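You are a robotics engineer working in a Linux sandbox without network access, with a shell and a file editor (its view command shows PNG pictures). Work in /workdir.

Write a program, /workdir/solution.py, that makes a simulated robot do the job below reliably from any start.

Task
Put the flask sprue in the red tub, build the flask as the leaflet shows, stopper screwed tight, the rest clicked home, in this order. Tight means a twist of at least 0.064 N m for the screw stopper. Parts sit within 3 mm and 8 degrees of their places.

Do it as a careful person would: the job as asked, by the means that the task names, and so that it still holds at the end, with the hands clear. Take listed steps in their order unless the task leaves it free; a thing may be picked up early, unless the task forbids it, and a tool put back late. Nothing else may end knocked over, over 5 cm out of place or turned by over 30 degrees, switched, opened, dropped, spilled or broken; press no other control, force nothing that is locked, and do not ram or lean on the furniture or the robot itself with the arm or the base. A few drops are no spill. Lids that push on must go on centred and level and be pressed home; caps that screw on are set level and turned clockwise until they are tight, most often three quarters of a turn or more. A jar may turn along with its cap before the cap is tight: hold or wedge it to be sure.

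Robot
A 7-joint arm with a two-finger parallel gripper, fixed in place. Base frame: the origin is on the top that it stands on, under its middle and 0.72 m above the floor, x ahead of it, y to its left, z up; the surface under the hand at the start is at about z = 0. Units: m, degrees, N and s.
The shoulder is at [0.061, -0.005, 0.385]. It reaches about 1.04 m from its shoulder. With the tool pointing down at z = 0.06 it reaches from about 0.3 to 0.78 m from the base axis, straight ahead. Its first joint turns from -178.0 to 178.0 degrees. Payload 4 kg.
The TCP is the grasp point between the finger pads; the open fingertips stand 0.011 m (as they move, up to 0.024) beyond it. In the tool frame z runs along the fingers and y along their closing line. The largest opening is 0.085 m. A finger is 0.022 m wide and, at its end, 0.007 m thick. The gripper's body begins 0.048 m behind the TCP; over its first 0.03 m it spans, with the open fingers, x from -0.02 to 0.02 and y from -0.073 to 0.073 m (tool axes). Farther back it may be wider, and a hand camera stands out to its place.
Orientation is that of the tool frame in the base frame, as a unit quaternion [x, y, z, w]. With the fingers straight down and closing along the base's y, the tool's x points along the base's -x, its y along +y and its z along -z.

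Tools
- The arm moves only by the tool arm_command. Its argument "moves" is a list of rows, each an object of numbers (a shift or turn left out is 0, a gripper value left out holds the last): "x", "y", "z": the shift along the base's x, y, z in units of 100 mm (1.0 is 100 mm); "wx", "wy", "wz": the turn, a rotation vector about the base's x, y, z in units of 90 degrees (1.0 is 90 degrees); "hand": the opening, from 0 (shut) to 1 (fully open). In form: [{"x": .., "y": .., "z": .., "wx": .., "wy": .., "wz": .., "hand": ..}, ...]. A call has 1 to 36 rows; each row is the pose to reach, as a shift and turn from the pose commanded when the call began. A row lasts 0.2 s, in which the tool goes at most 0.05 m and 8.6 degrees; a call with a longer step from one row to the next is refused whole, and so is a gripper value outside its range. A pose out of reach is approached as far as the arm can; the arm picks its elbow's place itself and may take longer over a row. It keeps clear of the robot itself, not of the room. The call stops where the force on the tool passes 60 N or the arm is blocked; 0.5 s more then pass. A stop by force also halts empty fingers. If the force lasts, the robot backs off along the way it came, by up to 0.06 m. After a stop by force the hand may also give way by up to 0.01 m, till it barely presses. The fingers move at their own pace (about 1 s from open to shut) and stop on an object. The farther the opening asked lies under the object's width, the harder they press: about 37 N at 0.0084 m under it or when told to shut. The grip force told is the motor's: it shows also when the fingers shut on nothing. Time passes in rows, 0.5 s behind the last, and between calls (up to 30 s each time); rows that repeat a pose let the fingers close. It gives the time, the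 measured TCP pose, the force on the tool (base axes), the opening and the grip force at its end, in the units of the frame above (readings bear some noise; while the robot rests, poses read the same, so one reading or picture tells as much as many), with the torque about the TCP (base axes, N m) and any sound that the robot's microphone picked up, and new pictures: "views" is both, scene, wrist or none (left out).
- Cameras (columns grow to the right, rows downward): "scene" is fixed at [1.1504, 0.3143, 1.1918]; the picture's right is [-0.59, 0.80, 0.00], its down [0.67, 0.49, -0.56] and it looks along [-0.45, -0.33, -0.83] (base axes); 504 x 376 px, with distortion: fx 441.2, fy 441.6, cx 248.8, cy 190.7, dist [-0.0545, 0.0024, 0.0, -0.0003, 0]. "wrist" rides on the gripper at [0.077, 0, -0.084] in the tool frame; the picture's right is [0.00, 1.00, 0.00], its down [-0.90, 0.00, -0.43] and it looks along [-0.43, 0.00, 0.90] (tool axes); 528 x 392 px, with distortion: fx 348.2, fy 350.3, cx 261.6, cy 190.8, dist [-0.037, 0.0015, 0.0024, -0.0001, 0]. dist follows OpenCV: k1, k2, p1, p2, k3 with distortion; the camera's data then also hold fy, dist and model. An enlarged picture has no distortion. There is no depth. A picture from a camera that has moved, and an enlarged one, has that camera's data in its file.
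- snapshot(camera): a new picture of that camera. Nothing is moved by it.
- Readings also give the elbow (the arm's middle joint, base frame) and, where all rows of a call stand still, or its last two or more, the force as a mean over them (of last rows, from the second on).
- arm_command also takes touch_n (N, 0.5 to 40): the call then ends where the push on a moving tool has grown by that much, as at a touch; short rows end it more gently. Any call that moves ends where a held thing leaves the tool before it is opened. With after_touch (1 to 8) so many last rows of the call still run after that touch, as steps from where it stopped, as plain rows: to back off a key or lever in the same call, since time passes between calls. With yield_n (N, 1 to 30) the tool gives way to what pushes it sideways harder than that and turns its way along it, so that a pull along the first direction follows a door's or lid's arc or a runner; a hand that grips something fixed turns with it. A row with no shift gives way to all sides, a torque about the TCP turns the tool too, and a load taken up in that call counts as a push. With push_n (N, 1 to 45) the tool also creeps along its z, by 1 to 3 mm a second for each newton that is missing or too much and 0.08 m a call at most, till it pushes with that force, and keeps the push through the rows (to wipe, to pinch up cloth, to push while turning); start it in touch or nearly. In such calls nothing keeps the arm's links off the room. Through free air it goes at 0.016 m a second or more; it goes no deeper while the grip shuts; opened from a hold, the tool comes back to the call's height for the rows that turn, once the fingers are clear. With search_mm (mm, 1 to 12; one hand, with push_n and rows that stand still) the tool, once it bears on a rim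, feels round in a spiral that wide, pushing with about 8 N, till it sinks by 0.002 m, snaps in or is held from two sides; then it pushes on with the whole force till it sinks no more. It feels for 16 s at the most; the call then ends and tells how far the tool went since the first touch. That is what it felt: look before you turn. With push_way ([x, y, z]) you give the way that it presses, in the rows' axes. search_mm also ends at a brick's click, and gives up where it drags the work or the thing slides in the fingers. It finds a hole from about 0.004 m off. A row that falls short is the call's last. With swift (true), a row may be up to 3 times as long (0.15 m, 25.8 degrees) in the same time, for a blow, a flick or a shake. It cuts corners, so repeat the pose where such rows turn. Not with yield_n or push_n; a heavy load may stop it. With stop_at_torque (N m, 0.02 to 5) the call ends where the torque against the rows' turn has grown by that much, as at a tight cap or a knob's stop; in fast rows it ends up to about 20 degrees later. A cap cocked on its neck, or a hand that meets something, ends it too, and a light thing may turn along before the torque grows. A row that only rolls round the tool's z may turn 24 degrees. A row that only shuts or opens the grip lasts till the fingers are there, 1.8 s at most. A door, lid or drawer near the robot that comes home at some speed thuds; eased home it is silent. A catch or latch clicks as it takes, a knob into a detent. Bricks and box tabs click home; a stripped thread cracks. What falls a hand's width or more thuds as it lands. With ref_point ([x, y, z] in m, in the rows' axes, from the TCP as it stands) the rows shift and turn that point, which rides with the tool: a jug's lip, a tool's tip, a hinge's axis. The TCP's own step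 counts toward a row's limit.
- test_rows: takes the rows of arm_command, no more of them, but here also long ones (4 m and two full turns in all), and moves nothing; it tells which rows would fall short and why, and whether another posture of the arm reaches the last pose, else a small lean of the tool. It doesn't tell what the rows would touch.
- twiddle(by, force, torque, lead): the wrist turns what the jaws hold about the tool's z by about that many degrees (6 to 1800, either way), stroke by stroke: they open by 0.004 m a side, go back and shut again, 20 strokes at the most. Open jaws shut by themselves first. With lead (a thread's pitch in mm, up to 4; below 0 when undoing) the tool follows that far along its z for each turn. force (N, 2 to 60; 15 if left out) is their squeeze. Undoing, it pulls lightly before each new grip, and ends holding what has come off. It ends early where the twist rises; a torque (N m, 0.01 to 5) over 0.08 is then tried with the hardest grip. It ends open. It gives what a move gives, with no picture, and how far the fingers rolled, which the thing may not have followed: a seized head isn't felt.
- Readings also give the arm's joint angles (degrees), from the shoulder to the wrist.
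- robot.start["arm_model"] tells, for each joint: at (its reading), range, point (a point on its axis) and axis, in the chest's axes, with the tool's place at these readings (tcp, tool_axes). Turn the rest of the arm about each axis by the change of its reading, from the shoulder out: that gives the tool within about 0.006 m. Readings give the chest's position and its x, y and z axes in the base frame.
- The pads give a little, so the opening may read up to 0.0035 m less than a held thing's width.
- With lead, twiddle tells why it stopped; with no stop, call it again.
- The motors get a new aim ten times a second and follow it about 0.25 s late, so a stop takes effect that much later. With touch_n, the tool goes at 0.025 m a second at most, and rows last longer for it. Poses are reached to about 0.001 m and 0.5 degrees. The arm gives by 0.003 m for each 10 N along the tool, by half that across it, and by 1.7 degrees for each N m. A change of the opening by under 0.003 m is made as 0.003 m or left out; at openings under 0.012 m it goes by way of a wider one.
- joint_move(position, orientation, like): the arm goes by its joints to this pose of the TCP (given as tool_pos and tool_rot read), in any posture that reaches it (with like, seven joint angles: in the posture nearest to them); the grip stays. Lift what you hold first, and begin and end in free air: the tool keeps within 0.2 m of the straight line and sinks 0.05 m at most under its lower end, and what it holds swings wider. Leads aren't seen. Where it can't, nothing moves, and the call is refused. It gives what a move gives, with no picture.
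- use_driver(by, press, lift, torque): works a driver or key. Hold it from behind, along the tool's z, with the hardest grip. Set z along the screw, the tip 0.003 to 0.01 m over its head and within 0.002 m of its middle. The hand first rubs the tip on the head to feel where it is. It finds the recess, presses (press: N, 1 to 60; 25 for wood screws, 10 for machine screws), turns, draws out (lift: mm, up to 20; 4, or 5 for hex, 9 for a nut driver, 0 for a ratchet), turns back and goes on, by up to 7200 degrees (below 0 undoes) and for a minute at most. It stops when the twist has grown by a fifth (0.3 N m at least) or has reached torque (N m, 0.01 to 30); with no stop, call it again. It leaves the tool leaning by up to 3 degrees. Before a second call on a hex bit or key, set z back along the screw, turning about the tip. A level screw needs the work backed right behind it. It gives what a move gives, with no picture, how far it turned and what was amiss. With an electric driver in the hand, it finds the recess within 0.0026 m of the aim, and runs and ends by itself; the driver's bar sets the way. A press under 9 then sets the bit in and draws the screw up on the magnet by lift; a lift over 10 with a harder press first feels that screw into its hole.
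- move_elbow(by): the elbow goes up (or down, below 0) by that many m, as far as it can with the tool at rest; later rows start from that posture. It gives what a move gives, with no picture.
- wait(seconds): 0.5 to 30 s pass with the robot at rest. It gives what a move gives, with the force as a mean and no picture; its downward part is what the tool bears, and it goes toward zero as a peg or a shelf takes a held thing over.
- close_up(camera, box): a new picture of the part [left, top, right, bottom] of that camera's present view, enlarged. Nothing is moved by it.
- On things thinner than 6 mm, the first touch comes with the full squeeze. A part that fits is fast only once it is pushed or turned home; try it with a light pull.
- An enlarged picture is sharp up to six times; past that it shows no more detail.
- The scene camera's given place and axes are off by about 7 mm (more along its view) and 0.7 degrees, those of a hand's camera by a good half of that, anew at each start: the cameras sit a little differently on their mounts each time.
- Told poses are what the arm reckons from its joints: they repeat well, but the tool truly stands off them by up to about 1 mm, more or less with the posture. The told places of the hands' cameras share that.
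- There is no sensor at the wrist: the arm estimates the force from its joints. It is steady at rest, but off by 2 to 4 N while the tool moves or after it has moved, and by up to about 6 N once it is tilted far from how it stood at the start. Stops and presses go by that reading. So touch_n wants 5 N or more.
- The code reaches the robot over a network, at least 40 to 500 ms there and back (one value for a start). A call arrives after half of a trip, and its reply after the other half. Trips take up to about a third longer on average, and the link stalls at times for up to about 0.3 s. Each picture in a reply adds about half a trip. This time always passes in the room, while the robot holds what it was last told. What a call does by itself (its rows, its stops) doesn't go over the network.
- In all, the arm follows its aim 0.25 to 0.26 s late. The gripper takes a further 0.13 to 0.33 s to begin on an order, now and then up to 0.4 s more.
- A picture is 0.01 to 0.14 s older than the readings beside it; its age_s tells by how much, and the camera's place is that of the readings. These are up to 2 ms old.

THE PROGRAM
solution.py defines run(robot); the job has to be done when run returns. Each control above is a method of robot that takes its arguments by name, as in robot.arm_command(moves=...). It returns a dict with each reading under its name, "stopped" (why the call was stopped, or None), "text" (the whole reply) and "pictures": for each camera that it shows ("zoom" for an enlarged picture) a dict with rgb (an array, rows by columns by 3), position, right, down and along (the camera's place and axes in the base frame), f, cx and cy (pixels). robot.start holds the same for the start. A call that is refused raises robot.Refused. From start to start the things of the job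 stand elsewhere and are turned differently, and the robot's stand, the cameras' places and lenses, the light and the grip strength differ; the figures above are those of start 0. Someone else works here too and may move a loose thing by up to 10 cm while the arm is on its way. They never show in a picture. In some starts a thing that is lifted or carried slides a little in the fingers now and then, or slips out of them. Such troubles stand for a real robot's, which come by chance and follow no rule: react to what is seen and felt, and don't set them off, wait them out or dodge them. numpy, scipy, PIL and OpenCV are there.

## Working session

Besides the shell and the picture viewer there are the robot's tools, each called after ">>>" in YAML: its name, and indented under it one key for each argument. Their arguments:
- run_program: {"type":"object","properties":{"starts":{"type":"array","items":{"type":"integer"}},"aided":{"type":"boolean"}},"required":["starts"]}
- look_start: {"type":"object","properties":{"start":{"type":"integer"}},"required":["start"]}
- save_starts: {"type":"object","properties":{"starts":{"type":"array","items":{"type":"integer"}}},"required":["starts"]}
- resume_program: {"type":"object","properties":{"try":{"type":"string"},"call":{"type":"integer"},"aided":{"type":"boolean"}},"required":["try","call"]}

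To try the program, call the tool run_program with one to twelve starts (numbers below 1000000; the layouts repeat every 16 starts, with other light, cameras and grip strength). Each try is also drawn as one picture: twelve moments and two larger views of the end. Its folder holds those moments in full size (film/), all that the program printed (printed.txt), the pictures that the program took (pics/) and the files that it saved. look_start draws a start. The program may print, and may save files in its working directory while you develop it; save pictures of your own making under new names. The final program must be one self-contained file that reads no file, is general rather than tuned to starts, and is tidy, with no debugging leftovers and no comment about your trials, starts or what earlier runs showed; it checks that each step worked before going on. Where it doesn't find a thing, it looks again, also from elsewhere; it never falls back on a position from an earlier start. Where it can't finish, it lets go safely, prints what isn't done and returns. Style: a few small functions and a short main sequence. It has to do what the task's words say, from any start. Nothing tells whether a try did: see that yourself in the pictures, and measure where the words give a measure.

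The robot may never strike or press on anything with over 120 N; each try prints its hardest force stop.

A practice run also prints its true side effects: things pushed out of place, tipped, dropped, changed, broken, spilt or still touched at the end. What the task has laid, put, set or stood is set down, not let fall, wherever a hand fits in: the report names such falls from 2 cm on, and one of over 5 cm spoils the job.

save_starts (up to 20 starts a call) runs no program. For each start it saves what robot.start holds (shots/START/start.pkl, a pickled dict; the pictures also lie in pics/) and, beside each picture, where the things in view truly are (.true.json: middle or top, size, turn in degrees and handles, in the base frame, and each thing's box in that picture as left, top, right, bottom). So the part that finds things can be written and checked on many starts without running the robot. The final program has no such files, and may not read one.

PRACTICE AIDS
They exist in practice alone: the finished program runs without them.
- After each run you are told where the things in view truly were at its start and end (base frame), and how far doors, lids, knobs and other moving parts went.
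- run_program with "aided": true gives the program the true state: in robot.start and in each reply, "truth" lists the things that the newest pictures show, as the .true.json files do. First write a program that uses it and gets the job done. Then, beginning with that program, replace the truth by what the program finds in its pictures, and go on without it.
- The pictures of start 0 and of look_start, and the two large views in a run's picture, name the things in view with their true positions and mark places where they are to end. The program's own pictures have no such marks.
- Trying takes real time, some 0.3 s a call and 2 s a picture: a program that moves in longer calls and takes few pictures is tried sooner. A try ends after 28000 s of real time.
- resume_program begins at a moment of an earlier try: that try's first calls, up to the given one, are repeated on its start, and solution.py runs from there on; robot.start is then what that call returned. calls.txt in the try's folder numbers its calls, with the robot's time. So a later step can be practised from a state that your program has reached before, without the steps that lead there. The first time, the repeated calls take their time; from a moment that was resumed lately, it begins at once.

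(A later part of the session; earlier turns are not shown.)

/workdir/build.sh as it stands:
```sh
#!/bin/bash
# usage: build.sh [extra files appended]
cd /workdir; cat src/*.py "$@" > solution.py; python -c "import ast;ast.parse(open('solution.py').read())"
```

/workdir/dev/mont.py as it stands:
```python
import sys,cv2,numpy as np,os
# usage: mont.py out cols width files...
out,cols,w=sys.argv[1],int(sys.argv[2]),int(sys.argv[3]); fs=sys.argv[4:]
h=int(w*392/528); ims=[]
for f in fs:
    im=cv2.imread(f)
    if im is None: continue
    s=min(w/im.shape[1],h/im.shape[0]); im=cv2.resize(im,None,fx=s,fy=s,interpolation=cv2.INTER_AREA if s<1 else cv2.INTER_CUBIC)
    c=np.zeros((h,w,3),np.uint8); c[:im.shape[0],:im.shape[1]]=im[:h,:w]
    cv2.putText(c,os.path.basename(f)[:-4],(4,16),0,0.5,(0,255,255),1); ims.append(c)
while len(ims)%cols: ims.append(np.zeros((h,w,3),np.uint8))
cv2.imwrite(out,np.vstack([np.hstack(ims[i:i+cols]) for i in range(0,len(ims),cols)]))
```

```bash
cd /workdir && cat src/60_job.py
```

```text
# ---------------------------------------------------------------- the sprue

def look_round(arm, bench, thing, top, size):
    """Two close views of a standing thing from opposite sides, with the open fingers well over its top."""
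    views, swing = [], bearing(thing.at - SHOULDER)
    first = 90 if wrap(yaw_and_lean(arm.axes)[0] - swing) > 0 else -90
    for yaw in (first, -first):
        travel(arm, np.r_[thing.at[:2], top + 0.05], attitude(swing + yaw), obstacles(bench.things), 0.085)
        views.append(arm.look(np.r_[thing.at[:2], top], size))
    return views


def measure_shell(arm, bench, top):
    """Find the standing shell's axis and handle."""
    shell = bench.things["shell"]
    views = look_round(arm, bench, shell, top, 0.16)
    shell, sharp = fit(views, PARTS["shell"].section, shell, on_table(PARTS["shell"], shell, 0.012))
    yaw, clear = find_handle(views, shell)
    if sharp < PARTS["shell"].sharp or clear < 0.2:
        raise Trouble("the shell is not where it was")
    bench.things["shell"] = Thing(shell.at, yaw)


def pry_pose(shell, towards, side):
    """Fingers astride the sprue's post, leaning so that their ends bear on the shell's rim; also that point of the rim."""
    axes = attitude(towards, 25) if side > 0 else attitude(towards + 180, -25)
    rim = shell.point(0.195) + 0.019 * heading(towards)
    return rim - axes @ [0.006 * side, 0.0, 0.0244], axes, rim


def pry_sprue(arm, bench, towards, side):
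    """Grip the sprue by its post and lever it out over the shell's rim."""
    shell = bench.things["shell"]
    position, axes, rim = pry_pose(shell, towards, side)
    travel(arm, position + 0.07 * UP, axes, obstacles(bench.things), 0.022)
    locate(arm, "shell", shell, within=0.003)
    arm.move(position + 0.008 * UP, axes, step=0.005, touch_n=9)
    locate(arm, "shell", shell, within=0.003)
    arm.move(position + 0.008 * UP, axes)
    arm.grip(0.014)
    arm.rise(-0.02, step=0.002, touch_n=10)
    if not arm.stopped or abs(arm.position[2] - position[2]) > 0.005:
        raise Trouble("the fingers did not find the shell's rim")
    arm.rise(-0.003, step=0.002)
    arm.grip(0.0)
    if not arm.gripping():
        raise Trouble("the sprue's post is not between the fingers")
    arm.heard.clear()
    lever = turn(np.cross(UP, heading(towards)), 1.5)
    for _ in range(8):
        if bench.sprue == "fast":
            arm.move(rim + lever @ (arm.position - rim), lever @ arm.axes, step=0.002)
            bench.sprue = "loose" if arm.has_heard("pop") else "fast"
    if bench.sprue == "fast":
        raise Trouble("the sprue did not come loose")
    arm.holding, arm.hold = "sprue", Thing(shell.point(0.1845)).seen_from(arm.position, arm.axes)
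    arm.rise(0.03, step=0.005)


def look_at_tub(arm, bench):
    """A picture from over the tub; from other sides too if it is not where it was."""
    things = bench.things
    for yaw in (0, 75, -75, 0):
        spot = things["tub"].at
        travel(arm, spot + 0.3 * UP, attitude(bearing(spot - SHOULDER) + yaw, 5), obstacles(things), 0.085)
        view = arm.look()
        found = find_fittings([view], hull(spot + 0.01 * ROUND), ["tub"])
        things.update(found)
        if found and np.linalg.norm(things["tub"].at - spot) < 0.02:
            return view
    raise Trouble("the tub is not where it was")


def sprue_in_tub(arm, bench):
    view, tub = look_at_tub(arm, bench), bench.things["tub"]
    floor = tub.at + level_grid((-0.056, -0.056), (0.056, 0.056), 0.015, cell=0.001) @ tub.axes.T
    return (view.sample(view.tones[..., 1], floor) < -0.1).sum() > 100


def put_in_tub(arm, bench):
    """Set the held sprue down on the floor of the tub, the same way up as it is now."""
    things, held = bench.things, arm.hold.carried_to(arm.position, arm.axes)
    look_at_tub(arm, bench)
    spots = things["tub"].at + level_grid((-0.02, -0.02), (0.03, 0.03), 0.004, cell=0.02).reshape(-1, 3) @ things["tub"].axes.T
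    blocks = obstacles(things, but=["tub"])
    poses = [(spot, carrying(arm.hold, resting(PARTS["sprue"], spot, turn(UP, yaw) @ held.axes)))
             for spot in spots for yaw in range(0, 360, 15)]
    position, axes = max(poses, key=lambda pair: ease(pair[1], 0.03, blocks) - 0.15 * np.linalg.norm(pair[0] - things["tub"].at))[1]
    travel(arm, position + 0.07 * UP, axes, obstacles(things))
    check_grip(arm)
    arm.move(position + 0.015 * UP, axes, step=0.005, touch_n=8)
    lower(arm, -0.005)
    if underside(arm) > 0.025:
        raise Trouble("the sprue did not reach the tub's floor")
    arm.grip(0.03)
    arm.holding = None
    arm.rise(0.07, step=0.015)


def take_sprue(arm, bench):
    """Pry along the sprue's crossbar, which runs towards the handle, so that the fingertips go down beside it."""
    bench.require("shell")
    for _ in range(3):
        if bench.things["shell"].upright:
            measure_shell(arm, bench, 0.248)
            shell, blocks = bench.things["shell"], obstacles(bench.things, but=["shell"])
            free, *way = max((ease(pry_pose(shell, *way)[:2], 0.016, blocks), *way)
                             for way in itertools.product((shell.yaw, shell.yaw + 180), (1, -1)))
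            if free > ENOUGH:
                return pry_sprue(arm, bench, *way)
        stage(arm, bench, "shell")
    raise Trouble("the hand cannot get at the sprue")


def remove_sprue(arm, bench):
    """A sprue that fell and is neither on the table nor in the tub is under the shell or back in its neck."""
    if "sprue" in bench.things:
        pick_up(arm, bench, "sprue", *make_room(arm, bench, "sprue")[0][1:])
    elif bench.sprue == "fast":
        take_sprue(arm, bench)
    elif not arm.holding and not sprue_in_tub(arm, bench):
        stage(arm, bench, "shell", ["sprue"])
        take_sprue(arm, bench)
    if arm.holding:
        put_in_tub(arm, bench)
    if not sprue_in_tub(arm, bench):
        raise Trouble("the sprue is not in the tub")
    bench.sprue = "in the tub"


# ---------------------------------------------------------------- building

def measure_part(arm, bench, name):
    """Find the part that was just put on the flask; returns how far it stands over its seat."""
    part, thing = PARTS[name], bench.things[name]
    views = look_round(arm, bench, thing, thing.at[2] + part.height, 2 * part.radius + 0.03)
    thing, sharp = fit(views, part.section, thing, shifts(*(0.005 * np.eye(3))))
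    if sharp < part.sharp or thing.at[2] < part.seat - 0.004:
        bench.built.remove(name)
        del bench.things[name]
        raise Trouble(f"the {name} is not on the flask")
    bench.things[name] = Thing(thing.at, bench.things[name].yaw)
    return thing.at[2] - part.seat


def push_home(arm, part):
    """Push the part down, harder each time if it is to click and has not, then ease off."""
    for force in part.snap * np.array([1.0, 1.4, 1.8]) if part.snap else [8.0]:
        if not arm.has_heard("snap"):
            arm.push(min(float(force), 42.0), rows=8)
    arm.push(2, rows=5)


def press(arm, bench, name):
    """Press the part down with the fingertips."""
    part, thing = PARTS[name], bench.things[name]
    reach = part.height + fingertip(part.press)
    travel(arm, thing.at + (reach + 0.03) * UP, attitude(yaw_and_lean(arm.axes)[0]), obstacles(bench.things))
    arm.grip(part.press)
    arm.rise(part.seat - 0.006 + reach - arm.position[2], step=0.003, touch_n=6)
    if arm.stopped:
        push_home(arm, part)
    bench.things[name] = Thing(np.r_[thing.at[:2], max(arm.position[2] - reach, part.seat)], thing.yaw)
    arm.rise(0.04)


def set_on(arm, bench, name, place):
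    """Lower the held part into the flask, feeling for the way in if it bears on a rim."""
    part = PARTS[name]
    position, axes = carrying(arm.hold, place)
    above = (part.entry + 0.008 - place.at[2]) * UP
    travel(arm, position + above, axes, obstacles(bench.things))
    check_grip(arm)
    measure_hold(arm)
    position, axes = carrying(arm.hold, place)
    arm.settle(position + above, axes)
    for slid in (0.0025, 0.0025, 0.008, 0.008):
        lower(arm, part.release)
        if underside(arm) < part.release + slid or not arm.gripping():
            return
        arm.push(8, rows=3, search_mm=4)
        arm.push(2, rows=3)
        if underside(arm) > part.release + slid:
            arm.move(np.r_[position[:2], arm.position[2] + 0.002], step=0.002)
    raise Trouble(f"the {name} does not go in")


def put_on(arm, bench, name, place):
    """Bring the part to the flask and let go of it there."""
    part = PARTS[name]
    if name == "shell":
        fetch(arm, bench, name, place)
    else:
        fetch(arm, bench, name)
        place = best_turn(part, arm.hold, place.at, obstacles(bench.things, but=["fixture", *bench.built]))[1]
    set_on(arm, bench, name, place)
    if part.snap and part.release == part.seat and arm.gripping():
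        push_home(arm, part)
    let_go(arm, bench)


def add_part(arm, bench, name):
    """Put the part on the flask, press it home and see that it is. One that fell and is not on the table may be on the flask."""
    part, things = PARTS[name], bench.things
    if name not in bench.built:
        base = things["foot" if name == "shell" else bench.built[-1] if bench.built else "fixture"]
        place = Thing(np.r_[base.at[:2], part.release], bench.handle_yaw())
        arm.heard.clear()
        if name in things and np.linalg.norm((things[name].at - place.at)[:2]) > 0.004:
            put_on(arm, bench, name, place)
        things.setdefault(name, place)
        bench.built.append(name)
    for _ in range(3):
        if part.press is not None and not arm.has_heard("snap"):
            press(arm, bench, name)
        home = measure_part(arm, bench, name) < 0.002 + (name == "stopper") * (part.release - part.seat)
        if home and (arm.has_heard("snap") or not part.snap):
            return
    if not home:
        raise Trouble(f"the {name} is not home")
    print(f"The {name} is down on its seat, but no click was heard.")


def grip_flask(arm, bench, tip, width, yaw):
    """Grip the flask on its axis, with the fingertips at this height."""
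    position = np.r_[bench.things["shell"].at[:2], tip + fingertip(width)]
    axes = attitude(bearing(position - SHOULDER) + yaw)
    travel(arm, position + 0.045 * UP, axes, obstacles(bench.things), width + 0.014)
    arm.settle(position, axes)


def roll(arm, by, **options):
    arm.follow([(arm.position, turn(UP, angle) @ arm.axes) for angle in np.linspace(0, by, int(abs(by) / 2.5) + 2)[1:]], **options)


def tighten(arm, bench):
    """One stroke on the stopper, under a push that wedges the flask in its nest; true if the twist ended it early."""
    part = PARTS["stopper"]
    grip_flask(arm, bench, part.seat + 0.0125, part.width, 40)
    arm.grip(part.width - 0.009)
    arm.push(10, rows=3)
    before = yaw_and_lean(arm.axes)[0]
    roll(arm, -80, push_n=10, push_way=[0, 0, -1], stop_at_torque=0.2)
    stuck = "torque" in (arm.stopped or "") and wrap(before - yaw_and_lean(arm.axes)[0]) < 15
    arm.push(2, rows=3)
    arm.grip(part.opening)
    arm.rise(0.04)
    return stuck


def screw_stopper(arm, bench):
    """Screw the stopper down until it twice withstands far more than the twist asked, or takes the flask along."""
    part, things = PARTS["stopper"], bench.things
    add_part(arm, bench, "stopper")
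    if things["stopper"].at[2] > part.seat + 0.002:
        grip_flask(arm, bench, part.release + 0.0125, part.width, 60)
        arm.read(arm.robot.twiddle(by=660, force=15, torque=0.075, lead=3))
        arm.rise(0.03)
        things["stopper"] = Thing(np.r_[things["stopper"].at[:2], part.seat])
    measure_shell(arm, bench, part.seat + part.height)
    held = 0
    for _ in range(16):
        before, stuck = things["shell"].yaw, tighten(arm, bench)
        measure_shell(arm, bench, part.seat + part.height)
        held = held + 1 if stuck or wrap(before - things["shell"].yaw) > 4.0 else 0
        if held == 2:
            break
    if held < 2 or measure_part(arm, bench, "stopper") > 0.002:
        raise Trouble("the stopper is not tight")


def align_handle(arm, bench):
    """Turn the flask in its nest until the handle points as the leaflet shows."""
    for _ in range(4):
        measure_shell(arm, bench, PARTS["stopper"].seat + PARTS["stopper"].height)
        off = wrap(bench.handle_yaw() - bench.things["shell"].yaw)
        if abs(off) < 3.0:
            return
        grip_flask(arm, bench, 0.1945, 0.062, -off / 2)
        arm.grip(0.053)
        roll(arm, off)
        arm.grip(0.076)
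        arm.rise(0.05)
    raise Trouble("the handle does not point as the leaflet shows")


def recover(arm, bench):
    """Free the hand without dropping anything and lift it clear."""
    name = arm.holding
    if name and arm.gripping():
        arm.rise(0.04)
        place = free_place(name, arm.hold, bench.table, bench.obstacles_for(name, but=[]), [arm.position * [1, 1, 0]])
        if place:
            with contextlib.suppress(Trouble):
                return put_down(arm, bench, place)
    if arm.holding and arm.gripping():
        lower(arm, -0.012)
    arm.holding = None
    arm.grip(min(arm.opening + 0.008, 0.085))
    arm.rise(0.05)


def attempt(step, arm, bench, *arguments):
    """Do the step; after a mishap, free the hand, look over the table and try again."""
    for left in (4, 3, 2, 1, 0):
        try:
            if (left < 4 or not bench.surveyed) and not arm.holding:
                survey(arm, bench)
            return step(arm, bench, *arguments)
        except Exception:
            if not (left and arm.holding == "sprue" and arm.gripping()):
                recover(arm, bench)
            if not left:
                raise


def run(robot):
    arm, bench = Arm(robot), Bench(robot)
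    try:
        draw_in(arm, bench)
        attempt(remove_sprue, arm, bench)
        for name in ORDER:
            if name == "liner":
                attempt(clear_fixture, arm, bench)
            if name == "stopper":
                attempt(screw_stopper, arm, bench)
                attempt(align_handle, arm, bench)
            else:
                attempt(add_part, arm, bench, name)
    except Exception as trouble:
        print(f"Not finished: {trouble}. Not built in: {', '.join(bench.loose()) or 'nothing'}.")
    arm.rise(0.08)
```

```bash
cd /workdir && ls runs/077_start233 runs/077_start233/film; head -5 runs/077_start233/calls.txt | cut -c1-300; ls runs/077_start233/pics | wc -l
```

```text
runs/077_start233:
calls.txt
film
film.png
pics
printed.txt
solution.py

runs/077_start233/film:
00_0s.png
01_28s.png
02_49s.png
03_71s.png
04_94s.png
05_148s.png
06_176s.png
07_225s.png
08_281s.png
09_352s.png
10_426s.png
11_519s.png
1 1.5 s arm_command
2 3.4 s joint_move
3 4.2 s arm_command
4 9.3 s joint_move
5 10.2 s arm_command
118
```

```bash
cd /workdir && cat src/10_geom.py src/20_arm.py; cat dev/trace.py
```

```text
# ---------------------------------------------------------------- geometry

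UP = np.array([0.0, 0.0, 1.0])
SHOULDER = np.array([0.06, 0.0, 0.385])
UPPER_ARM, FOREARM, HAND = 0.4208, 0.3143, 0.3095
CAMERA_AT = np.array([0.077, 0.0, -0.0845])
CAMERA_AXES = np.array([[0.0, -0.903, -0.43], [1.0, 0.0, 0.0], [0.0, -0.43, 0.903]])


def turn(axis, degrees):
    axis = np.asarray(axis, float)
    return Rotation.from_rotvec(axis / np.linalg.norm(axis) * np.radians(degrees)).as_matrix()


def heading(degrees):
    return np.array([np.cos(np.radians(degrees)), np.sin(np.radians(degrees)), 0.0])


def bearing(vector):
    return np.degrees(np.arctan2(vector[1], vector[0]))


def wrap(degrees):
    return (degrees + 180.0) % 360.0 - 180.0


def attitude(yaw, lean=0.0):
    """Tool axes with a level closing line, the camera towards yaw and the fingers leaning that way."""
    out, s, c = heading(yaw), np.sin(np.radians(lean)), np.cos(np.radians(lean))
    return np.column_stack([c * out + s * UP, [out[1], -out[0], 0.0], s * out - c * UP])


def yaw_and_lean(axes):
    yaw = bearing(axes[:, 1]) + 90.0
    return yaw, np.degrees(np.arctan2(axes[:, 2] @ heading(yaw), -axes[2, 2]))


class Thing:
    """Where a thing is: the middle of its underside and its axes. Tilted by 90 degrees, its top points along its yaw."""

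    def __init__(self, at, yaw=0.0, tilt=0.0, spin=0.0, axes=None):
        self.at = np.array(at, float)
        self.axes = turn(UP, yaw) @ turn([0, 1, 0], tilt) @ turn(UP, spin) if axes is None else axes
        self.upright, self.lying = self.axes[2, 2] > 0.7, abs(self.axes[2, 2]) <= 0.7
        self.yaw = bearing(self.axes[:, 2 if self.lying else 0])

    def point(self, height):
        return self.at + height * self.axes[:, 2]

    def seen_from(self, position, axes):
        return Thing(axes.T @ (self.at - position), axes=axes.T @ self.axes)

    def carried_to(self, position, axes):
        return Thing(position + axes @ self.at, axes=axes @ self.axes)


def extent(part, axes, way):
    """How far the part, turned so, reaches this way from its middle."""
    along = way @ axes
    return (part.section @ [np.hypot(*along[:2]), along[2]]).max() - part.height / 2 * along[2]


def resting(part, spot, axes):
    """The part as it rests with these axes, its middle over the spot."""
    return Thing(spot + extent(part, axes, -UP) * UP - part.height / 2 * axes[:, 2], axes=axes)


def carrying(hold, place):
    """The tool pose at which a thing, held so, is at this place."""
    axes = place.axes @ hold.axes.T
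    return place.at - axes @ hold.at, axes


def fingertip(opening):
    """How far the fingertips stand beyond the TCP at this opening."""
    return np.sqrt(0.0575 ** 2 - (opening / 2 - 0.0057) ** 2) - 0.0328


def posture(position, axes, like=(0.0,) * 7):
    """The joint angles for this tool pose with the elbow up and the wrist turned most like that."""
    arm = position - HAND * axes[:, 2] - SHOULDER
    span = np.linalg.norm(arm)
    bend = np.arccos(np.clip((span ** 2 - UPPER_ARM ** 2 - FOREARM ** 2) / (2 * UPPER_ARM * FOREARM), -1.0, 1.0))
    lift = np.arccos(arm[2] / span) - np.arctan2(FOREARM * np.sin(bend), UPPER_ARM + FOREARM * np.cos(bend))
    local = attitude(bearing(arm), 180.0 - np.degrees(lift + bend)).T @ axes
    wrists = [np.degrees([np.arctan2(side * local[1, 2], -side * local[0, 2]),
                          side * np.arccos(np.clip(local[2, 2], -1.0, 1.0)),
                          np.arctan2(side * local[2, 1], side * local[2, 0])]) for side in (1, -1)]
    wrist = min(wrists, key=lambda angles: abs(angles[0] - like[4]))
    return np.r_[bearing(arm), np.degrees(lift), 0.0, np.degrees(bend), wrist]


def stance(joints):
    """Tool position, tool axes, elbow and wrist at these joint angles."""
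    angles = np.radians(joints) * [1, 1, -1, 1, -1, 1, -1]
    axes, points = np.eye(3), [SHOULDER]
    for length, pair in zip((UPPER_ARM, FOREARM, HAND), angles[:6].reshape(3, 2)):
        axes = axes @ Rotation.from_euler("ZY", pair).as_matrix()
        points.append(points[-1] + length * axes[:, 2])
    return points[3], axes @ turn(UP, 180.0 - joints[6]), points[1], points[2]


def legs(start, end, size):
    """Postures from one to the other, no joint turning by more than this between two of them, or the last by twice that."""
    return np.linspace(start, end, int(np.abs((end - start) * [1, 1, 1, 1, 1, 1, 0.5]).max() / size) + 2)


def within_reach(position, axes):
    """The nearest position on the same level at which the wrist is neither too far nor too near."""
    arm = position - HAND * axes[:, 2] - SHOULDER
    least, most = np.sqrt(np.maximum(np.array([0.272, 0.724]) ** 2 - arm[2] ** 2, 0.01))
    out = np.hypot(arm[0], arm[1])
    return position + heading(bearing(arm)) * (np.clip(out, least, most) - out)


def supple(position, axes, margin=0.0):
    """Whether the wrist's joints stay clear of their ends at this pose."""
    return (np.abs(posture(position, axes)[4:]) < np.array([170.0, 114.0, 170.0]) - margin).all()


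def reachable(position, axes):
    """Whether the tool can take this pose and rise from it."""
    return all(np.allclose(within_reach(p, axes), p) and supple(p, axes, [20, 3, 3]) for p in (position, position + 0.06 * UP))


def line(start, end, step):
    """The poses from one pose to another, close enough together to be the rows of a move."""
    shift, spin = end[0] - start[0], Rotation.from_matrix(end[1] @ start[1].T).as_rotvec()
    count = int(max(np.linalg.norm(shift) / step, np.degrees(np.linalg.norm(spin)) / 7.5)) + 1
    return [(start[0] + shift * k, Rotation.from_rotvec(spin * k).as_matrix() @ start[1]) for k in np.arange(1, count + 1) / count]


# ---------------------------------------------------------------- the arm

class Arm:
    """The robot's controls in metres and tool axes, with the latest readings and sounds."""

    def __init__(self, robot):
        self.robot, self.heard, self.mount, self.lens = robot, [], np.zeros(6), robot.start["pictures"]["wrist"]
        self.holding, self.hold, self.asked, self.wood = None, None, 0.085, None
        self.read(robot.start)

    def read(self, reply):
        self.position = np.array(reply["tool_pos"])
        self.axes = Rotation.from_quat(reply["tool_rot"]).as_matrix()
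        self.opening, self.joints = reply["grip_width"], reply["joint angles"]
        self.stopped = reply["stopped"] or ("out of reach" if "out of reach" in reply["text"] else None)
        self.heard += re.findall(r"heard: (.*)", reply["text"])

    def follow(self, poses, opening=None, step=0.04, **options):
        """Pass through the poses along straight lines. False if the arm was stopped on the way."""
        self.asked = self.asked if opening is None else opening
        poses = [pose for leg in zip([(self.position, self.axes), *poses], poses) for pose in line(*leg, step)]
        for first in range(0, len(poses), 36):
            rows = []
            for position, axes in poses[first:first + 36]:
                spin = Rotation.from_matrix(axes @ self.axes.T).as_rotvec(degrees=True)
                numbers = np.r_[(position - self.position) * 10, spin / 90].tolist()
                rows.append(dict(zip(("x", "y", "z", "wx", "wy", "wz"), numbers)))
                if opening is not None:
                    rows[-1]["hand"] = float(np.clip(opening / 0.085, 0.0, 1.0))
            self.read(self.robot.arm_command(moves=rows, **options))
            if self.stopped:
                return False
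        return True

    def move(self, position, axes=None, step=0.03, **options):
        return self.follow([(position, self.axes if axes is None else axes)], step=step, **options)

    def settle(self, position, axes):
        """Go there, then make up for what the arm fell short."""
        return self.move(position, axes) and self.move(position, axes)

    def rise(self, by, **options):
        return self.move(self.position + by * UP, **options)

    def grip(self, opening):
        self.follow([(self.position, self.axes)], opening=opening)

    def gripping(self):
        return self.opening > self.asked + 0.002

    def has_heard(self, sound):
        return any(sound in sounds for sounds in self.heard)

    def push(self, force, rows=6, **options):
        """Press straight down with this force."""
        self.follow([(self.position, self.axes)] * rows, push_n=force, push_way=[0, 0, -1], **options)

    def swing(self, goal):
        """Go to this posture by the joints, in short legs, so that the elbow stays up."""
        there = np.abs(goal - self.joints).max() < 12 and np.linalg.norm(stance(goal)[0] - self.position) < 0.01
        for joints in () if there else legs(self.joints, goal, 50)[1:]:
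            position, axes = stance(joints)[:2]
            try:
                self.read(self.robot.joint_move(position=position.tolist(), like=joints.tolist(),
                                                orientation=Rotation.from_matrix(axes).as_quat().tolist()))
            except self.robot.Refused:
                self.move(position, axes)
            if self.stopped:
                return False
        return True

    def look(self, at=None, size=0.0):
        """A picture from the hand's camera, enlarged to show a ball of this size round that point."""
        rows, across = self.lens["rgb"].shape[:2]
        box = np.array([0, 0, across, rows])
        if at is not None:
            seen = (at - self.position - self.axes @ CAMERA_AT) @ self.axes @ CAMERA_AXES
            half = np.clip(self.lens["f"] * size / 2 / seen[2] / rows, 0.085, 0.5) * box[2:]
            middle = np.clip(seen[:2] / seen[2] * self.lens["f"] + box[2:] / 2, half, box[2:] - half)
            box = np.r_[middle - half, middle + half].astype(int)
        return View(self.robot.close_up(camera="wrist", box=box.tolist())["pictures"]["zoom"], self)




import pickle, time, traceback, functools
NAMES={'flask foot':'foot','liner cushion':'cushion','steel liner':'liner','rubber collar':'collar','tea strainer':'strainer','small flask shell':'shell','neck gasket':'gasket','screw stopper':'stopper','stopper spring':'spring','pouring button':'button','inner cup':'inner cup','flask cup':'cup','red tub':'tub','leaflet':'leaflet','flask sprue':'sprue'}
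RAW={}; STATE={'n':0,'t':0,'calls':0,'arm':None,'bench':None,'pic':0}; LOGF=open('log.txt','w')
def log(*a):
    print('%3d %4.0f'%(STATE['calls'],STATE['t']),*a,file=LOGF,flush=True)
def mm(v): return '('+' '.join('%.1f'%(x*1e3) for x in np.ravel(v))+')'
def fmt(v):
    if isinstance(v,Thing): return mm(v.at)+'y%.0f'%v.yaw+('t%.1f'%np.degrees(np.arccos(min(1,v.axes[2,2]))) if v.axes[2,2]<0.9999 else '')
    if isinstance(v,(float,np.floating)): return '%.4g'%v
    if isinstance(v,(tuple,list)): return '['+', '.join(fmt(x) for x in v[:4])+']'
    if isinstance(v,(str,int,np.integer,np.bool_)) or v is None: return str(v)
    return ''
def true(name):
    if name=='stopper' and 'shell' in RAW and 'stopper' in STATE['bench'].built: return true1(name)+' shell y%s'%RAW['shell']['yaw']
    return true1(name)
def true1(name):
    t=RAW.get(name)
    if not t or 'centre' not in t: return ''
    c=np.array(t['centre'],float)
    if name in PARTS and t['tilt']<45: c=c-UP*PARTS[name].height/2-(0.0175*heading(t['yaw']) if name=='shell' else 0)
    return 'TRUE%s y%s t%s'%(mm(c),t['yaw'],t['tilt'])
def slide(call,r):
    arm=STATE['arm']; n=arm.holding if arm else None
    if 'tool_pos' not in r or not r.get('truth'): return
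    t=next((t for t in r['truth'] if NAMES[t['name']]==n),None)
    if not n: STATE['in']=None
    if not t: return
    ax=Rotation.from_quat(r['tool_rot']).as_matrix(); c=(np.array(t['centre'])-r['tool_pos'])@ax; old=STATE.get('in')
    if old and old[0]==n and np.linalg.norm(c-old[1])>0.002: log('   ~SLIDE',n,call,'by(tool)',mm(c-old[1]),'by(base)',mm(ax@(c-old[1])),'tilt',old[2],t['tilt'],'z%.0f'%(t['centre'][2]*1e3),'w%.1f sq%.0f'%(r['grip_width']*1e3,r['finger_force']))
    if not old or old[0]!=n or np.linalg.norm(c-old[1])>0.002: STATE['in']=(n,c,t['tilt'])
class Spy:
    def __init__(s,robot): s._r=robot; s.start=robot.start; s.Refused=robot.Refused; s.note(robot.start)
    def note(s,r):
        for t in r.get('truth') or []: RAW[NAMES[t['name']]]=t
        STATE['t']=r.get('t',STATE['t'])
    def __getattr__(s,name):
        def call(**kw):
            STATE['calls']+=1
            try: r=getattr(s._r,name)(**kw)
            except s.Refused as e: STATE['calls']-=1; log('   REFUSED',name,str(e)[:40],np.round(STATE['arm'].joints).astype(int),np.round(kw.get('like',0)).astype(int),mm(kw.get('position',0))); raise
            s.note(r); slide(name,r)
            if name not in('close_up','snapshot'):
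                odd=[l[:130] for l in r['text'].split('\n') if not l.startswith(('t:','tool_','wrist_f','torque','grip_w','finger_f','joint','elbow','chest','mean f'))]
                if STATE['arm'] and STATE['arm'].holding and 'finger_force' in r and r['finger_force']<8 and r['grip_width']>STATE['arm'].asked+0.002 and r['grip_width']<PARTS.get(STATE['arm'].holding,PARTS['foot']).width+0.005: log('   ~SLACK',STATE['arm'].holding,r['finger_force'])
                odd=['touch' if 'as much as was asked' in l else l for l in odd]
                opts={k:v for k,v in kw.items() if k in('push_n','search_mm','by','stop_at_torque')}
                if odd or (opts and set(opts)!={'push_n'}) or opts.get('push_n',0)>10: log('     ',name[:3],opts or '',mm(r['tool_pos']),'F',r['wrist_force'],'w%.1f'%(r['grip_width']*1e3),*odd)
            return r
        return call
def traced(name,what=None):
    f=globals()[name]
    @functools.wraps(f)
    def g(*a,**k):
        arm=STATE['arm']; held=arm.holding if arm else None
        if what=='head': log(name,*[fmt(x) for x in a if fmt(x)])
        try: r=f(*a,**k)
        except Trouble as e:
            if not getattr(e,'told',0): log('!! TROUBLE in',name,':',e,'w%.1f sq%.0f'%(arm.opening*1e3,arm.squeeze)); e.told=1
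            raise
        if what!='head':
            n=next((x for x in a if isinstance(x,str)),what or held)
            log('  ',name,*[fmt(x) for x in a if fmt(x)],'->',fmt(r),'|',fmt(STATE['bench'].things.get(n)) if name in('measure_part','measure_shell','let_go','put_down','look_for','measure_perch') else '',fmt(arm.hold.carried_to(arm.position,arm.axes))+' w%.1f sq%.0f'%(arm.opening*1e3,arm.squeeze) if arm.holding else '',true(n))
        return r
    globals()[name]=g
_fit=fit
def fit(views,section,thing,freedoms):
    r=_fit(views,section,thing,freedoms)
    if not STATE.get('quiet'):
        STATE['pic']+=1; n=next(k for k,p in PARTS.items() if p.section is section)
        log('      fit#%d'%STATE['pic'],n,'moved',mm(r[0].at-thing.at),'sharp %.2f'%r[1])
        pickle.dump(dict(views=[(v.picture,v.hand,v.mountv) for v in views],name=n,before=(thing.at,thing.axes),after=(r[0].at,r[0].axes),freedoms=freedoms,true=RAW.get(n)),open('fit%03d.pkl'%STATE['pic'],'wb'))
    return r
_rd=Arm.read
def rd(self,r): self.squeeze=r['finger_force']; _rd(self,r)
Arm.read=rd
_look=Arm.look
def look(self,*a,**k):
    v=_look(self,*a,**k); v.hand=(self.position,self.axes,self.opening); v.mountv=self.mount; return v
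Arm.look=look
_si=sightings; _en=enter
def sightings(views,area,name,fallen,expected=()):
    STATE['quiet']=1; r=_si(views,area,name,fallen,expected); STATE['quiet']=0
    if STATE.get('views') is not views or STATE.get('nv')!=len(views): STATE.update(views=views,nv=len(views),area=area,names=[],fallen=[],old={n:(t.at,t.axes) for n,t in STATE['bench'].things.items()},fresh=1)
    STATE['names'].append(name); STATE['fallen']+=[name]*bool(fallen); return r
def enter(seen,things,*a):
    r=_en(seen,things,*a); views=STATE['views']; names=STATE['names']
    if STATE.pop('fresh',0):
        STATE['n']+=1
        pickle.dump(dict(views=[(v.picture,v.hand) for v in views],mount=STATE['arm'].mount,wood=STATE['arm'].wood,table=STATE['area'],raw=RAW,names=names,things=STATE['old'],fallen=STATE['fallen']),open('parts%d.pkl'%STATE['n'],'wb'))
        log('   found#%d'%STATE['n'],len(views),'views;',' '.join(n+(fmt(things[n])+'s%.2f'%r[n] if n in r else ' MISSING') for n in names if len(views)==1 or n not in r or n=='shell' or r[n]<0.8 or not things[n].upright or (n in RAW and np.hypot(*(things[n].at-RAW[n]['centre'])[:2])>0.003)))
    elif r: log('   next:',' '.join(n+fmt(things[n])+'s%.2f'%r[n] for n in r))
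    return r
_rec=recover
def recover(*a):
    import sys
    if sys.exc_info()[0] not in (None,Trouble): log('!! TROUBLE unexpected',traceback.format_exc()[-900:])
    return _rec(*a)
_cal=calibrate
def calibrate(arm,f):
    r=_cal(arm,f); log('   calibrated',fmt(f),'->',fmt(r),'%.1f'%r.yaw,mm(arm.mount)); return r
def dump(tag):
    b,a=STATE['bench'],STATE['arm']
    log('STATE',tag,repr(dict(things={n:(t.at.round(5).tolist(),t.axes.round(5).tolist()) for n,t in b.things.items()},built=b.built,table=b.table.round(3).tolist() if b.table is not None else None,mount=a.mount.round(6).tolist(),wood=a.wood.round(4).tolist(),extra={k:v for k,v in vars(b).items() if isinstance(v,(bool,set,str,float))})))
_ai=Arm.__init__; _bi=Bench.__init__
def ai(s,robot):
    if 'wrist' not in robot.start.get('pictures',{}): robot.start['pictures']={'wrist':robot.snapshot(camera='wrist')['pictures']['wrist'],'scene':robot.snapshot(camera='scene')['pictures']['scene']}
    _ai(s,robot); STATE['arm']=s
def bi(s,robot): _bi(s,robot); STATE['bench']=s
Arm.__init__=ai; Bench.__init__=bi
for n in ('survey','stage','add_part','remove_sprue','pry_sprue','put_in_tub','screw_stopper','pick_up','recover','align_handle'):
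    if n in globals(): traced(n,'head')
for n,w in (('locate',None),('look_for',None),('measure_perch',None),('measure_hold',None),('measure_droop',None),('put_down',None),('let_go',None),('measure_part',None),('measure_shell','shell'),('press',None),('set_on',None),('find_handle','shell'),('tighten','stopper'),('sprue_in_tub','sprue')):
    if n in globals(): traced(n,w)
for n in ('add_part','remove_sprue'):
    def wrapd(f):
        def g(*a): dump(fmt(a[-1])); return f(*a)
        return g
    globals()[n]=wrapd(globals()[n])
def restore(robot,d):
    arm,bench=Arm(robot),Bench(robot); arm.mount=np.array(d['mount']); arm.wood=np.array(d['wood']) if 'wood' in d else None; bench.built=d['built']; bench.table=np.float32(d['table'])
    bench.things.update({n:Thing(a,axes=np.array(x)) for n,(a,x) in d['things'].items()}); vars(bench).update(d['extra']); return arm,bench
_run=run
def run(robot):
    try: (RESUME if 'RESUME' in globals() else _run)(Spy(robot))
    except Exception as e: log('' if isinstance(e,Trouble) else traceback.format_exc()[-1500:]); print(traceback.format_exc().strip().split('\n')[-1])
    log('END')
```

```bash
cd /workdir && ls runs/077_start233/pics | grep -v json | tr '\n' ' '; echo; awk '{printf "%s:%s:%s ", $1,$2,substr($4,1,5)}' runs/077_start233/calls.txt | cut -c1-6000
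```

```text
000_scene.png 000_wrist.png 007_zoom.png 011_zoom.png 016_zoom.png 022_zoom.png 027_zoom.png 032_zoom.png 038_zoom.png 044_zoom.png 048_zoom.png 055_zoom.png 059_zoom.png 067_zoom.png 074_zoom.png 079_zoom.png 083_zoom.png 090_zoom.png 095_zoom.png 096_zoom.png 101_zoom.png 102_zoom.png 106_zoom.png 122_zoom.png 135_zoom.png 136_zoom.png 141_zoom.png 147_zoom.png 152_zoom.png 154_zoom.png 170_zoom.png 183_zoom.png 189_zoom.png 194_zoom.png 202_zoom.png 212_zoom.png 219_zoom.png 223_zoom.png 228_zoom.png 242_zoom.png 246_zoom.png 252_zoom.png 257_zoom.png 264_zoom.png 270_zoom.png 275_zoom.png 279_zoom.png 283_zoom.png 289_zoom.png 299_zoom.png 303_zoom.png 307_zoom.png 313_zoom.png 320_zoom.png 325_zoom.png 332_zoom.png 336_zoom.png 340_zoom.png 344_zoom.png 
1:1.5:arm_c 2:3.4:joint 3:4.2:arm_c 4:9.3:joint 5:10.2:arm_c 6:10.3:close 7:11.2:arm_c 8:12.4:joint 9:13.4:arm_c 10:13.4:close 11:14.3:arm_c 12:16.5:joint 13:17.5:arm_c 14:17.5:close 15:19.6:arm_c 16:22.4:joint 17:25.3:joint 18:26.8:arm_c 19:26.9:close 20:28.0:arm_c 21:29.5:joint 22:30.4:arm_c 23:30.5:close 24:31.3:arm_c 25:32.4:joint 26:33.9:arm_c 27:34.0:close 28:34.8:arm_c 29:37.8:joint 30:40.8:joint 31:41.7:arm_c 32:41.8:close 33:42.6:arm_c 34:45.6:joint 35:48.6:joint 36:49.5:arm_c 37:49.6:close 38:51.0:arm_c 39:52.0:joint 40:53.0:arm_c 41:53.1:close 42:54.8:arm_c 43:57.9:joint 44:61.1:joint 45:62.0:arm_c 46:62.1:close 47:62.9:arm_c 48:64.5:joint 49:65.4:arm_c 50:65.5:close 51:66.4:arm_c 52:69.0:joint 53:71.4:joint 54:72.6:joint 55:73.6:arm_c 56:73.6:close 57:74.5:arm_c 58:75.7:joint 59:76.9:joint 60:79.1:joint 61:80.1:arm_c 62:80.1:close 63:81.0:arm_c 64:82.9:joint 65:83.9:arm_c 66:84.0:close 67:84.8:arm_c 68:86.9:joint 69:87.9:arm_c 70:87.9:close 71:88.8:arm_c 72:90.8:joint 73:92.9:joint 74:93.9:arm_c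 75:94.0:close 76:124.7:arm_c 77:126.9:joint 78:129.0:arm_c 79:129.1:close 80:129.5:close 81:130.6:arm_c 82:132.6:joint 83:133.5:arm_c 84:133.6:close 85:134.1:close 86:135.4:arm_c 87:138.1:joint 88:139.2:arm_c 89:139.3:close 90:140.3:arm_c 91:141.0:arm_c 92:144.0:arm_c 93:144.7:arm_c 94:146.6:arm_c 95:147.9:arm_c 96:149.6:arm_c 97:152.2:joint 98:154.7:joint 99:157.2:joint 100:159.7:joint 101:160.6:arm_c 102:160.7:close 103:162.1:arm_c 104:164.2:arm_c 105:165.4:arm_c 106:166.7:arm_c 107:168.1:arm_c 108:170.7:joint 109:173.3:joint 110:175.9:joint 111:178.4:joint 112:179.3:arm_c 113:179.4:close 114:182.0:close 115:185.5:arm_c 116:190.1:joint 117:191.2:arm_c 118:191.3:close 119:192.1:arm_c 120:197.3:joint 121:202.6:joint 122:203.5:arm_c 123:203.6:close 124:204.8:arm_c 125:209.5:joint 126:210.5:arm_c 127:210.6:close 128:213.9:arm_c 129:214.0:close 130:214.9:arm_c 131:216.1:arm_c 132:218.4:arm_c 133:219.4:arm_c 134:224.9:arm_c 135:225.7:arm_c 136:226.4:arm_c 137:227.2:arm_c 138:228.0:arm_c 139:229.9:arm_c 140:231.1:arm_c 141:232.9:joint 142:234.6:joint 143:235.6:arm_c 144:235.6:close 145:236.6:arm_c 146:238.6:joint 147:240.7:arm_c 148:243.5:arm_c 149:245.2:arm_c 150:246.4:arm_c 151:247.9:arm_c 152:249.7:arm_c 153:251.7:joint 154:253.2:arm_c 155:253.3:close 156:254.2:arm_c 157:256.1:joint 158:258.3:joint 159:261.2:joint 160:263.5:arm_c 161:263.6:close 162:264.5:arm_c 163:265.2:arm_c 164:267.4:arm_c 165:267.4:close 166:268.4:arm_c 167:269.7:arm_c 168:271.1:arm_c 169:272.1:arm_c 170:274.1:joint 171:275.8:joint 172:276.9:arm_c 173:277.0:close 174:278.2:arm_c 175:279.0:arm_c 176:281.1:arm_c 177:282.2:arm_c 178:283.6:arm_c 179:284.4:arm_c 180:289.3:joint 181:290.8:arm_c 182:290.8:close 183:291.9:arm_c 184:295.7:joint 185:299.5:joint 186:303.2:joint 187:304.4:arm_c 188:304.4:close 189:306.4:arm_c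 190:311.1:joint 191:312.8:arm_c 192:312.9:close 193:313.8:arm_c 194:314.5:arm_c 195:316.5:arm_c 196:316.5:close 197:317.4:arm_c 198:319.3:arm_c 199:320.6:arm_c 200:321.6:arm_c 201:325.7:joint 202:329.8:joint 203:330.7:arm_c 204:331.8:arm_c 205:334.2:arm_c 206:337.3:joint 207:340.3:joint 208:341.8:arm_c 209:341.8:close 210:342.7:arm_c 211:345.3:joint 212:346.3:arm_c 213:346.3:close 214:347.1:arm_c 215:349.3:joint 216:351.1:joint 217:352.1:arm_c 218:352.1:close 219:353.0:arm_c 220:355.1:joint 221:356.8:joint 222:357.8:arm_c 223:357.8:close 224:358.6:arm_c 225:360.3:joint 226:362.0:joint 227:363.7:joint 228:366.1:joint 229:367.1:arm_c 230:367.1:close 231:368.0:arm_c 232:370.6:joint 233:372.7:joint 234:373.7:arm_c 235:373.7:close 236:374.6:arm_c 237:377.1:joint 238:380.0:joint 239:380.9:arm_c 240:381.0:close 241:381.8:arm_c 242:384.1:joint 243:385.1:arm_c 244:385.1:close 245:385.9:arm_c 246:388.0:joint 247:389.0:arm_c 248:389.0:close 249:389.8:arm_c 250:391.8:joint 251:394.0:joint 252:395.0:arm_c 253:395.0:close 254:425.8:arm_c 255:426.9:arm_c 256:427.8:arm_c 257:429.5:arm_c 258:430.4:arm_c 259:433.6:joint 260:435.5:joint 261:436.9:arm_c 262:436.9:close 263:437.7:arm_c 264:439.3:joint 265:440.3:arm_c 266:440.3:close 267:441.2:arm_c 268:443.0:joint 269:444.0:arm_c 270:444.0:close 271:444.9:arm_c 272:447.1:joint 273:448.2:joint 274:449.2:arm_c 275:449.3:close 276:450.1:arm_c 277:451.3:joint 278:452.4:joint 279:454.8:joint 280:457.1:joint 281:458.0:arm_c 282:458.1:close 283:458.9:arm_c 284:462.2:joint 285:463.9:joint 286:464.8:arm_c 287:464.9:close 288:465.7:arm_c 289:467.4:joint 290:469.0:joint 291:471.4:joint 292:472.3:arm_c 293:472.4:close 294:473.2:arm_c 295:475.8:joint 296:476.8:arm_c 297:476.8:close 298:477.6:arm_c 299:479.4:joint 300:480.4:arm_c 301:480.4:close 302:481.2:arm_c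 303:483.5:joint 304:484.5:arm_c 305:484.6:close 306:515.3:arm_c 307:516.3:arm_c 308:517.2:arm_c 309:518.1:arm_c 310:519.3:arm_c 
```

```bash
cd /workdir && R=runs/077_start233 && python3 dev/mont.py tmp/m.png 4 380 $R/film/07_225s.png $R/pics/154_zoom.png $R/pics/170_zoom.png $R/pics/183_zoom.png $R/pics/189_zoom.png $R/pics/194_zoom.png $R/pics/202_zoom.png $R/film/08_281s.png $R/pics/212_zoom.png $R/pics/219_zoom.png $R/pics/223_zoom.png $R/pics/228_zoom.png
```

```text
(no output)
```

View /workdir/tmp/m.png

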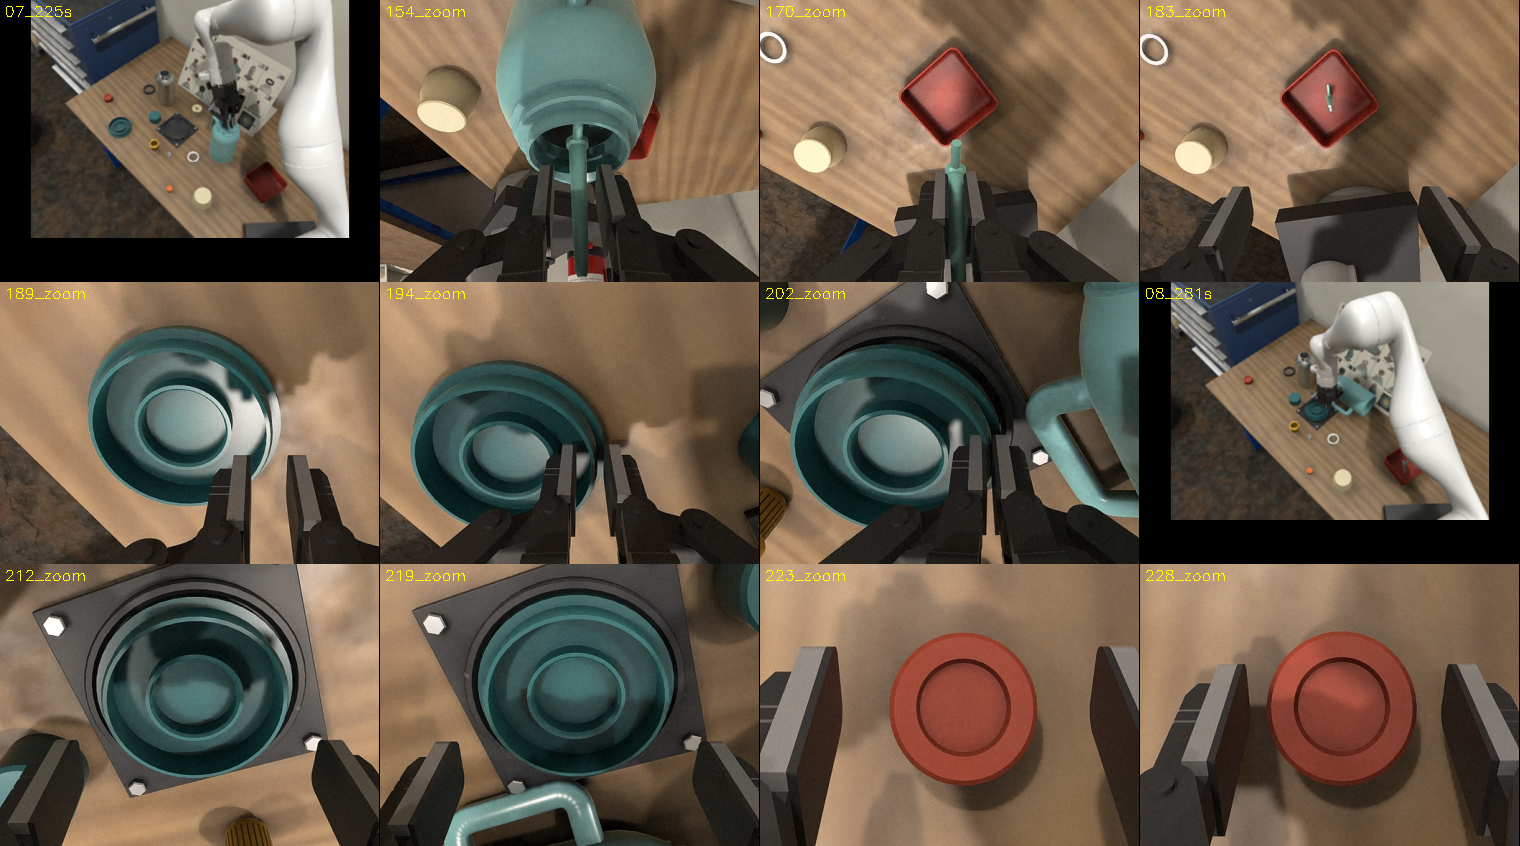

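```bash
cd /workdir && ./build.sh dev/trace.py
```

```text
(no output)
```

>>> run_program:
  starts: [233,240]
  aided: true

```text
start 233: the program ran to its end; ended at 1507 s after 840 calls; force stops 0; side effects: none; picture: runs/078_start233/film.png
truly, at the start (base frame, m): flask sprue middle [0.267, -0.417, 0.048], turned 77.0 degrees; red tub top [0.014, -0.283, 0.004], turned -149.0 degrees; flask foot middle [0.559, -0.534, 0.01], turned 159.0 degrees; liner cushion middle [0.631, -0.686, 0.01], turned -135.0 degrees; steel liner middle [0.371, -0.676, 0.085], turned -137.0 degrees; rubber collar middle [0.454, -0.738, 0.005], turned -61.0 degrees; tea strainer middle [0.411, -0.439, 0.019], turned 94.0 degrees; stopper spring middle [0.353, -0.401, 0.01], turned 93.0 degrees; inner cup middle [0.418, -0.576, 0.015], turned 86.0 degrees; small flask shell middle [0.155, -0.374, 0.04], turned 77.0 degrees; neck gasket middle [0.263, -0.396, 0.004], turned -37.0 degrees; screw stopper middle [0.242, -0.613, 0.013], turned 10.0 degrees; pouring button middle [0.349, -0.271, 0.008], turned 108.0 degrees; flask cup middle [0.236, -0.232, 0.026], turned -67.0 degrees; leaflet middle [0.109, -0.694, 0.133], turned 136.0 degrees; red tub middle [0.014, -0.283, 0.023], turned -149.0 degrees
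truly, at the end (base frame, m): flask sprue middle [0.015, -0.28, 0.036], turned -94.0 degrees; red tub top [0.014, -0.283, 0.004], turned -149.0 degrees; flask foot middle [0.326, -0.524, 0.016], turned 154.0 degrees; small flask shell middle [0.314, -0.511, 0.112], turned 135.0 degrees; flask cup middle [0.326, -0.524, 0.219], turned -67.0 degrees; leaflet middle [0.109, -0.694, 0.133], turned 136.0 degrees

start 240: the program ran to its end; ended at 1461 s after 840 calls; force stops 0; side effects: none; picture: runs/078_start240/film.png
truly, at the start (base frame, m): flask sprue middle [0.507, -0.244, 0.048], turned 65.0 degrees; red tub top [0.209, -0.212, 0.004], turned -75.0 degrees; flask foot middle [0.717, 0.037, 0.01], turned -177.0 degrees; liner cushion middle [0.833, -0.027, 0.01], turned -122.0 degrees; steel liner middle [0.784, -0.129, 0.085], turned -139.0 degrees; rubber collar middle [0.932, -0.174, 0.005], turned -71.0 degrees; tea strainer middle [0.947, -0.012, 0.019], turned 34.0 degrees; stopper spring middle [0.376, 0.076, 0.01], turned 92.0 degrees; inner cup middle [0.527, -0.236, 0.015], turned 42.0 degrees; small flask shell middle [0.406, -0.18, 0.04], turned 65.0 degrees; neck gasket middle [0.431, 0.073, 0.004], turned -121.0 degrees; screw stopper middle [0.622, -0.044, 0.013], turned -175.0 degrees; pouring button middle [0.506, -0.024, 0.008], turned 57.0 degrees; flask cup middle [0.389, -0.042, 0.026], turned -74.0 degrees; leaflet middle [0.634, -0.417, 0.133], turned 178.0 degrees; red tub middle [0.209, -0.212, 0.023], turned -75.0 degrees
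truly, at the end (base frame, m): flask sprue middle [0.207, -0.212, 0.036], turned -61.0 degrees; red tub top [0.209, -0.212, 0.004], turned -75.0 degrees; flask foot middle [0.601, -0.14, 0.016], turned 166.0 degrees; small flask shell middle [0.583, -0.139, 0.112], turned 177.0 degrees; flask cup middle [0.601, -0.14, 0.22], turned -89.0 degrees; leaflet middle [0.634, -0.417, 0.133], turned 178.0 degrees
```

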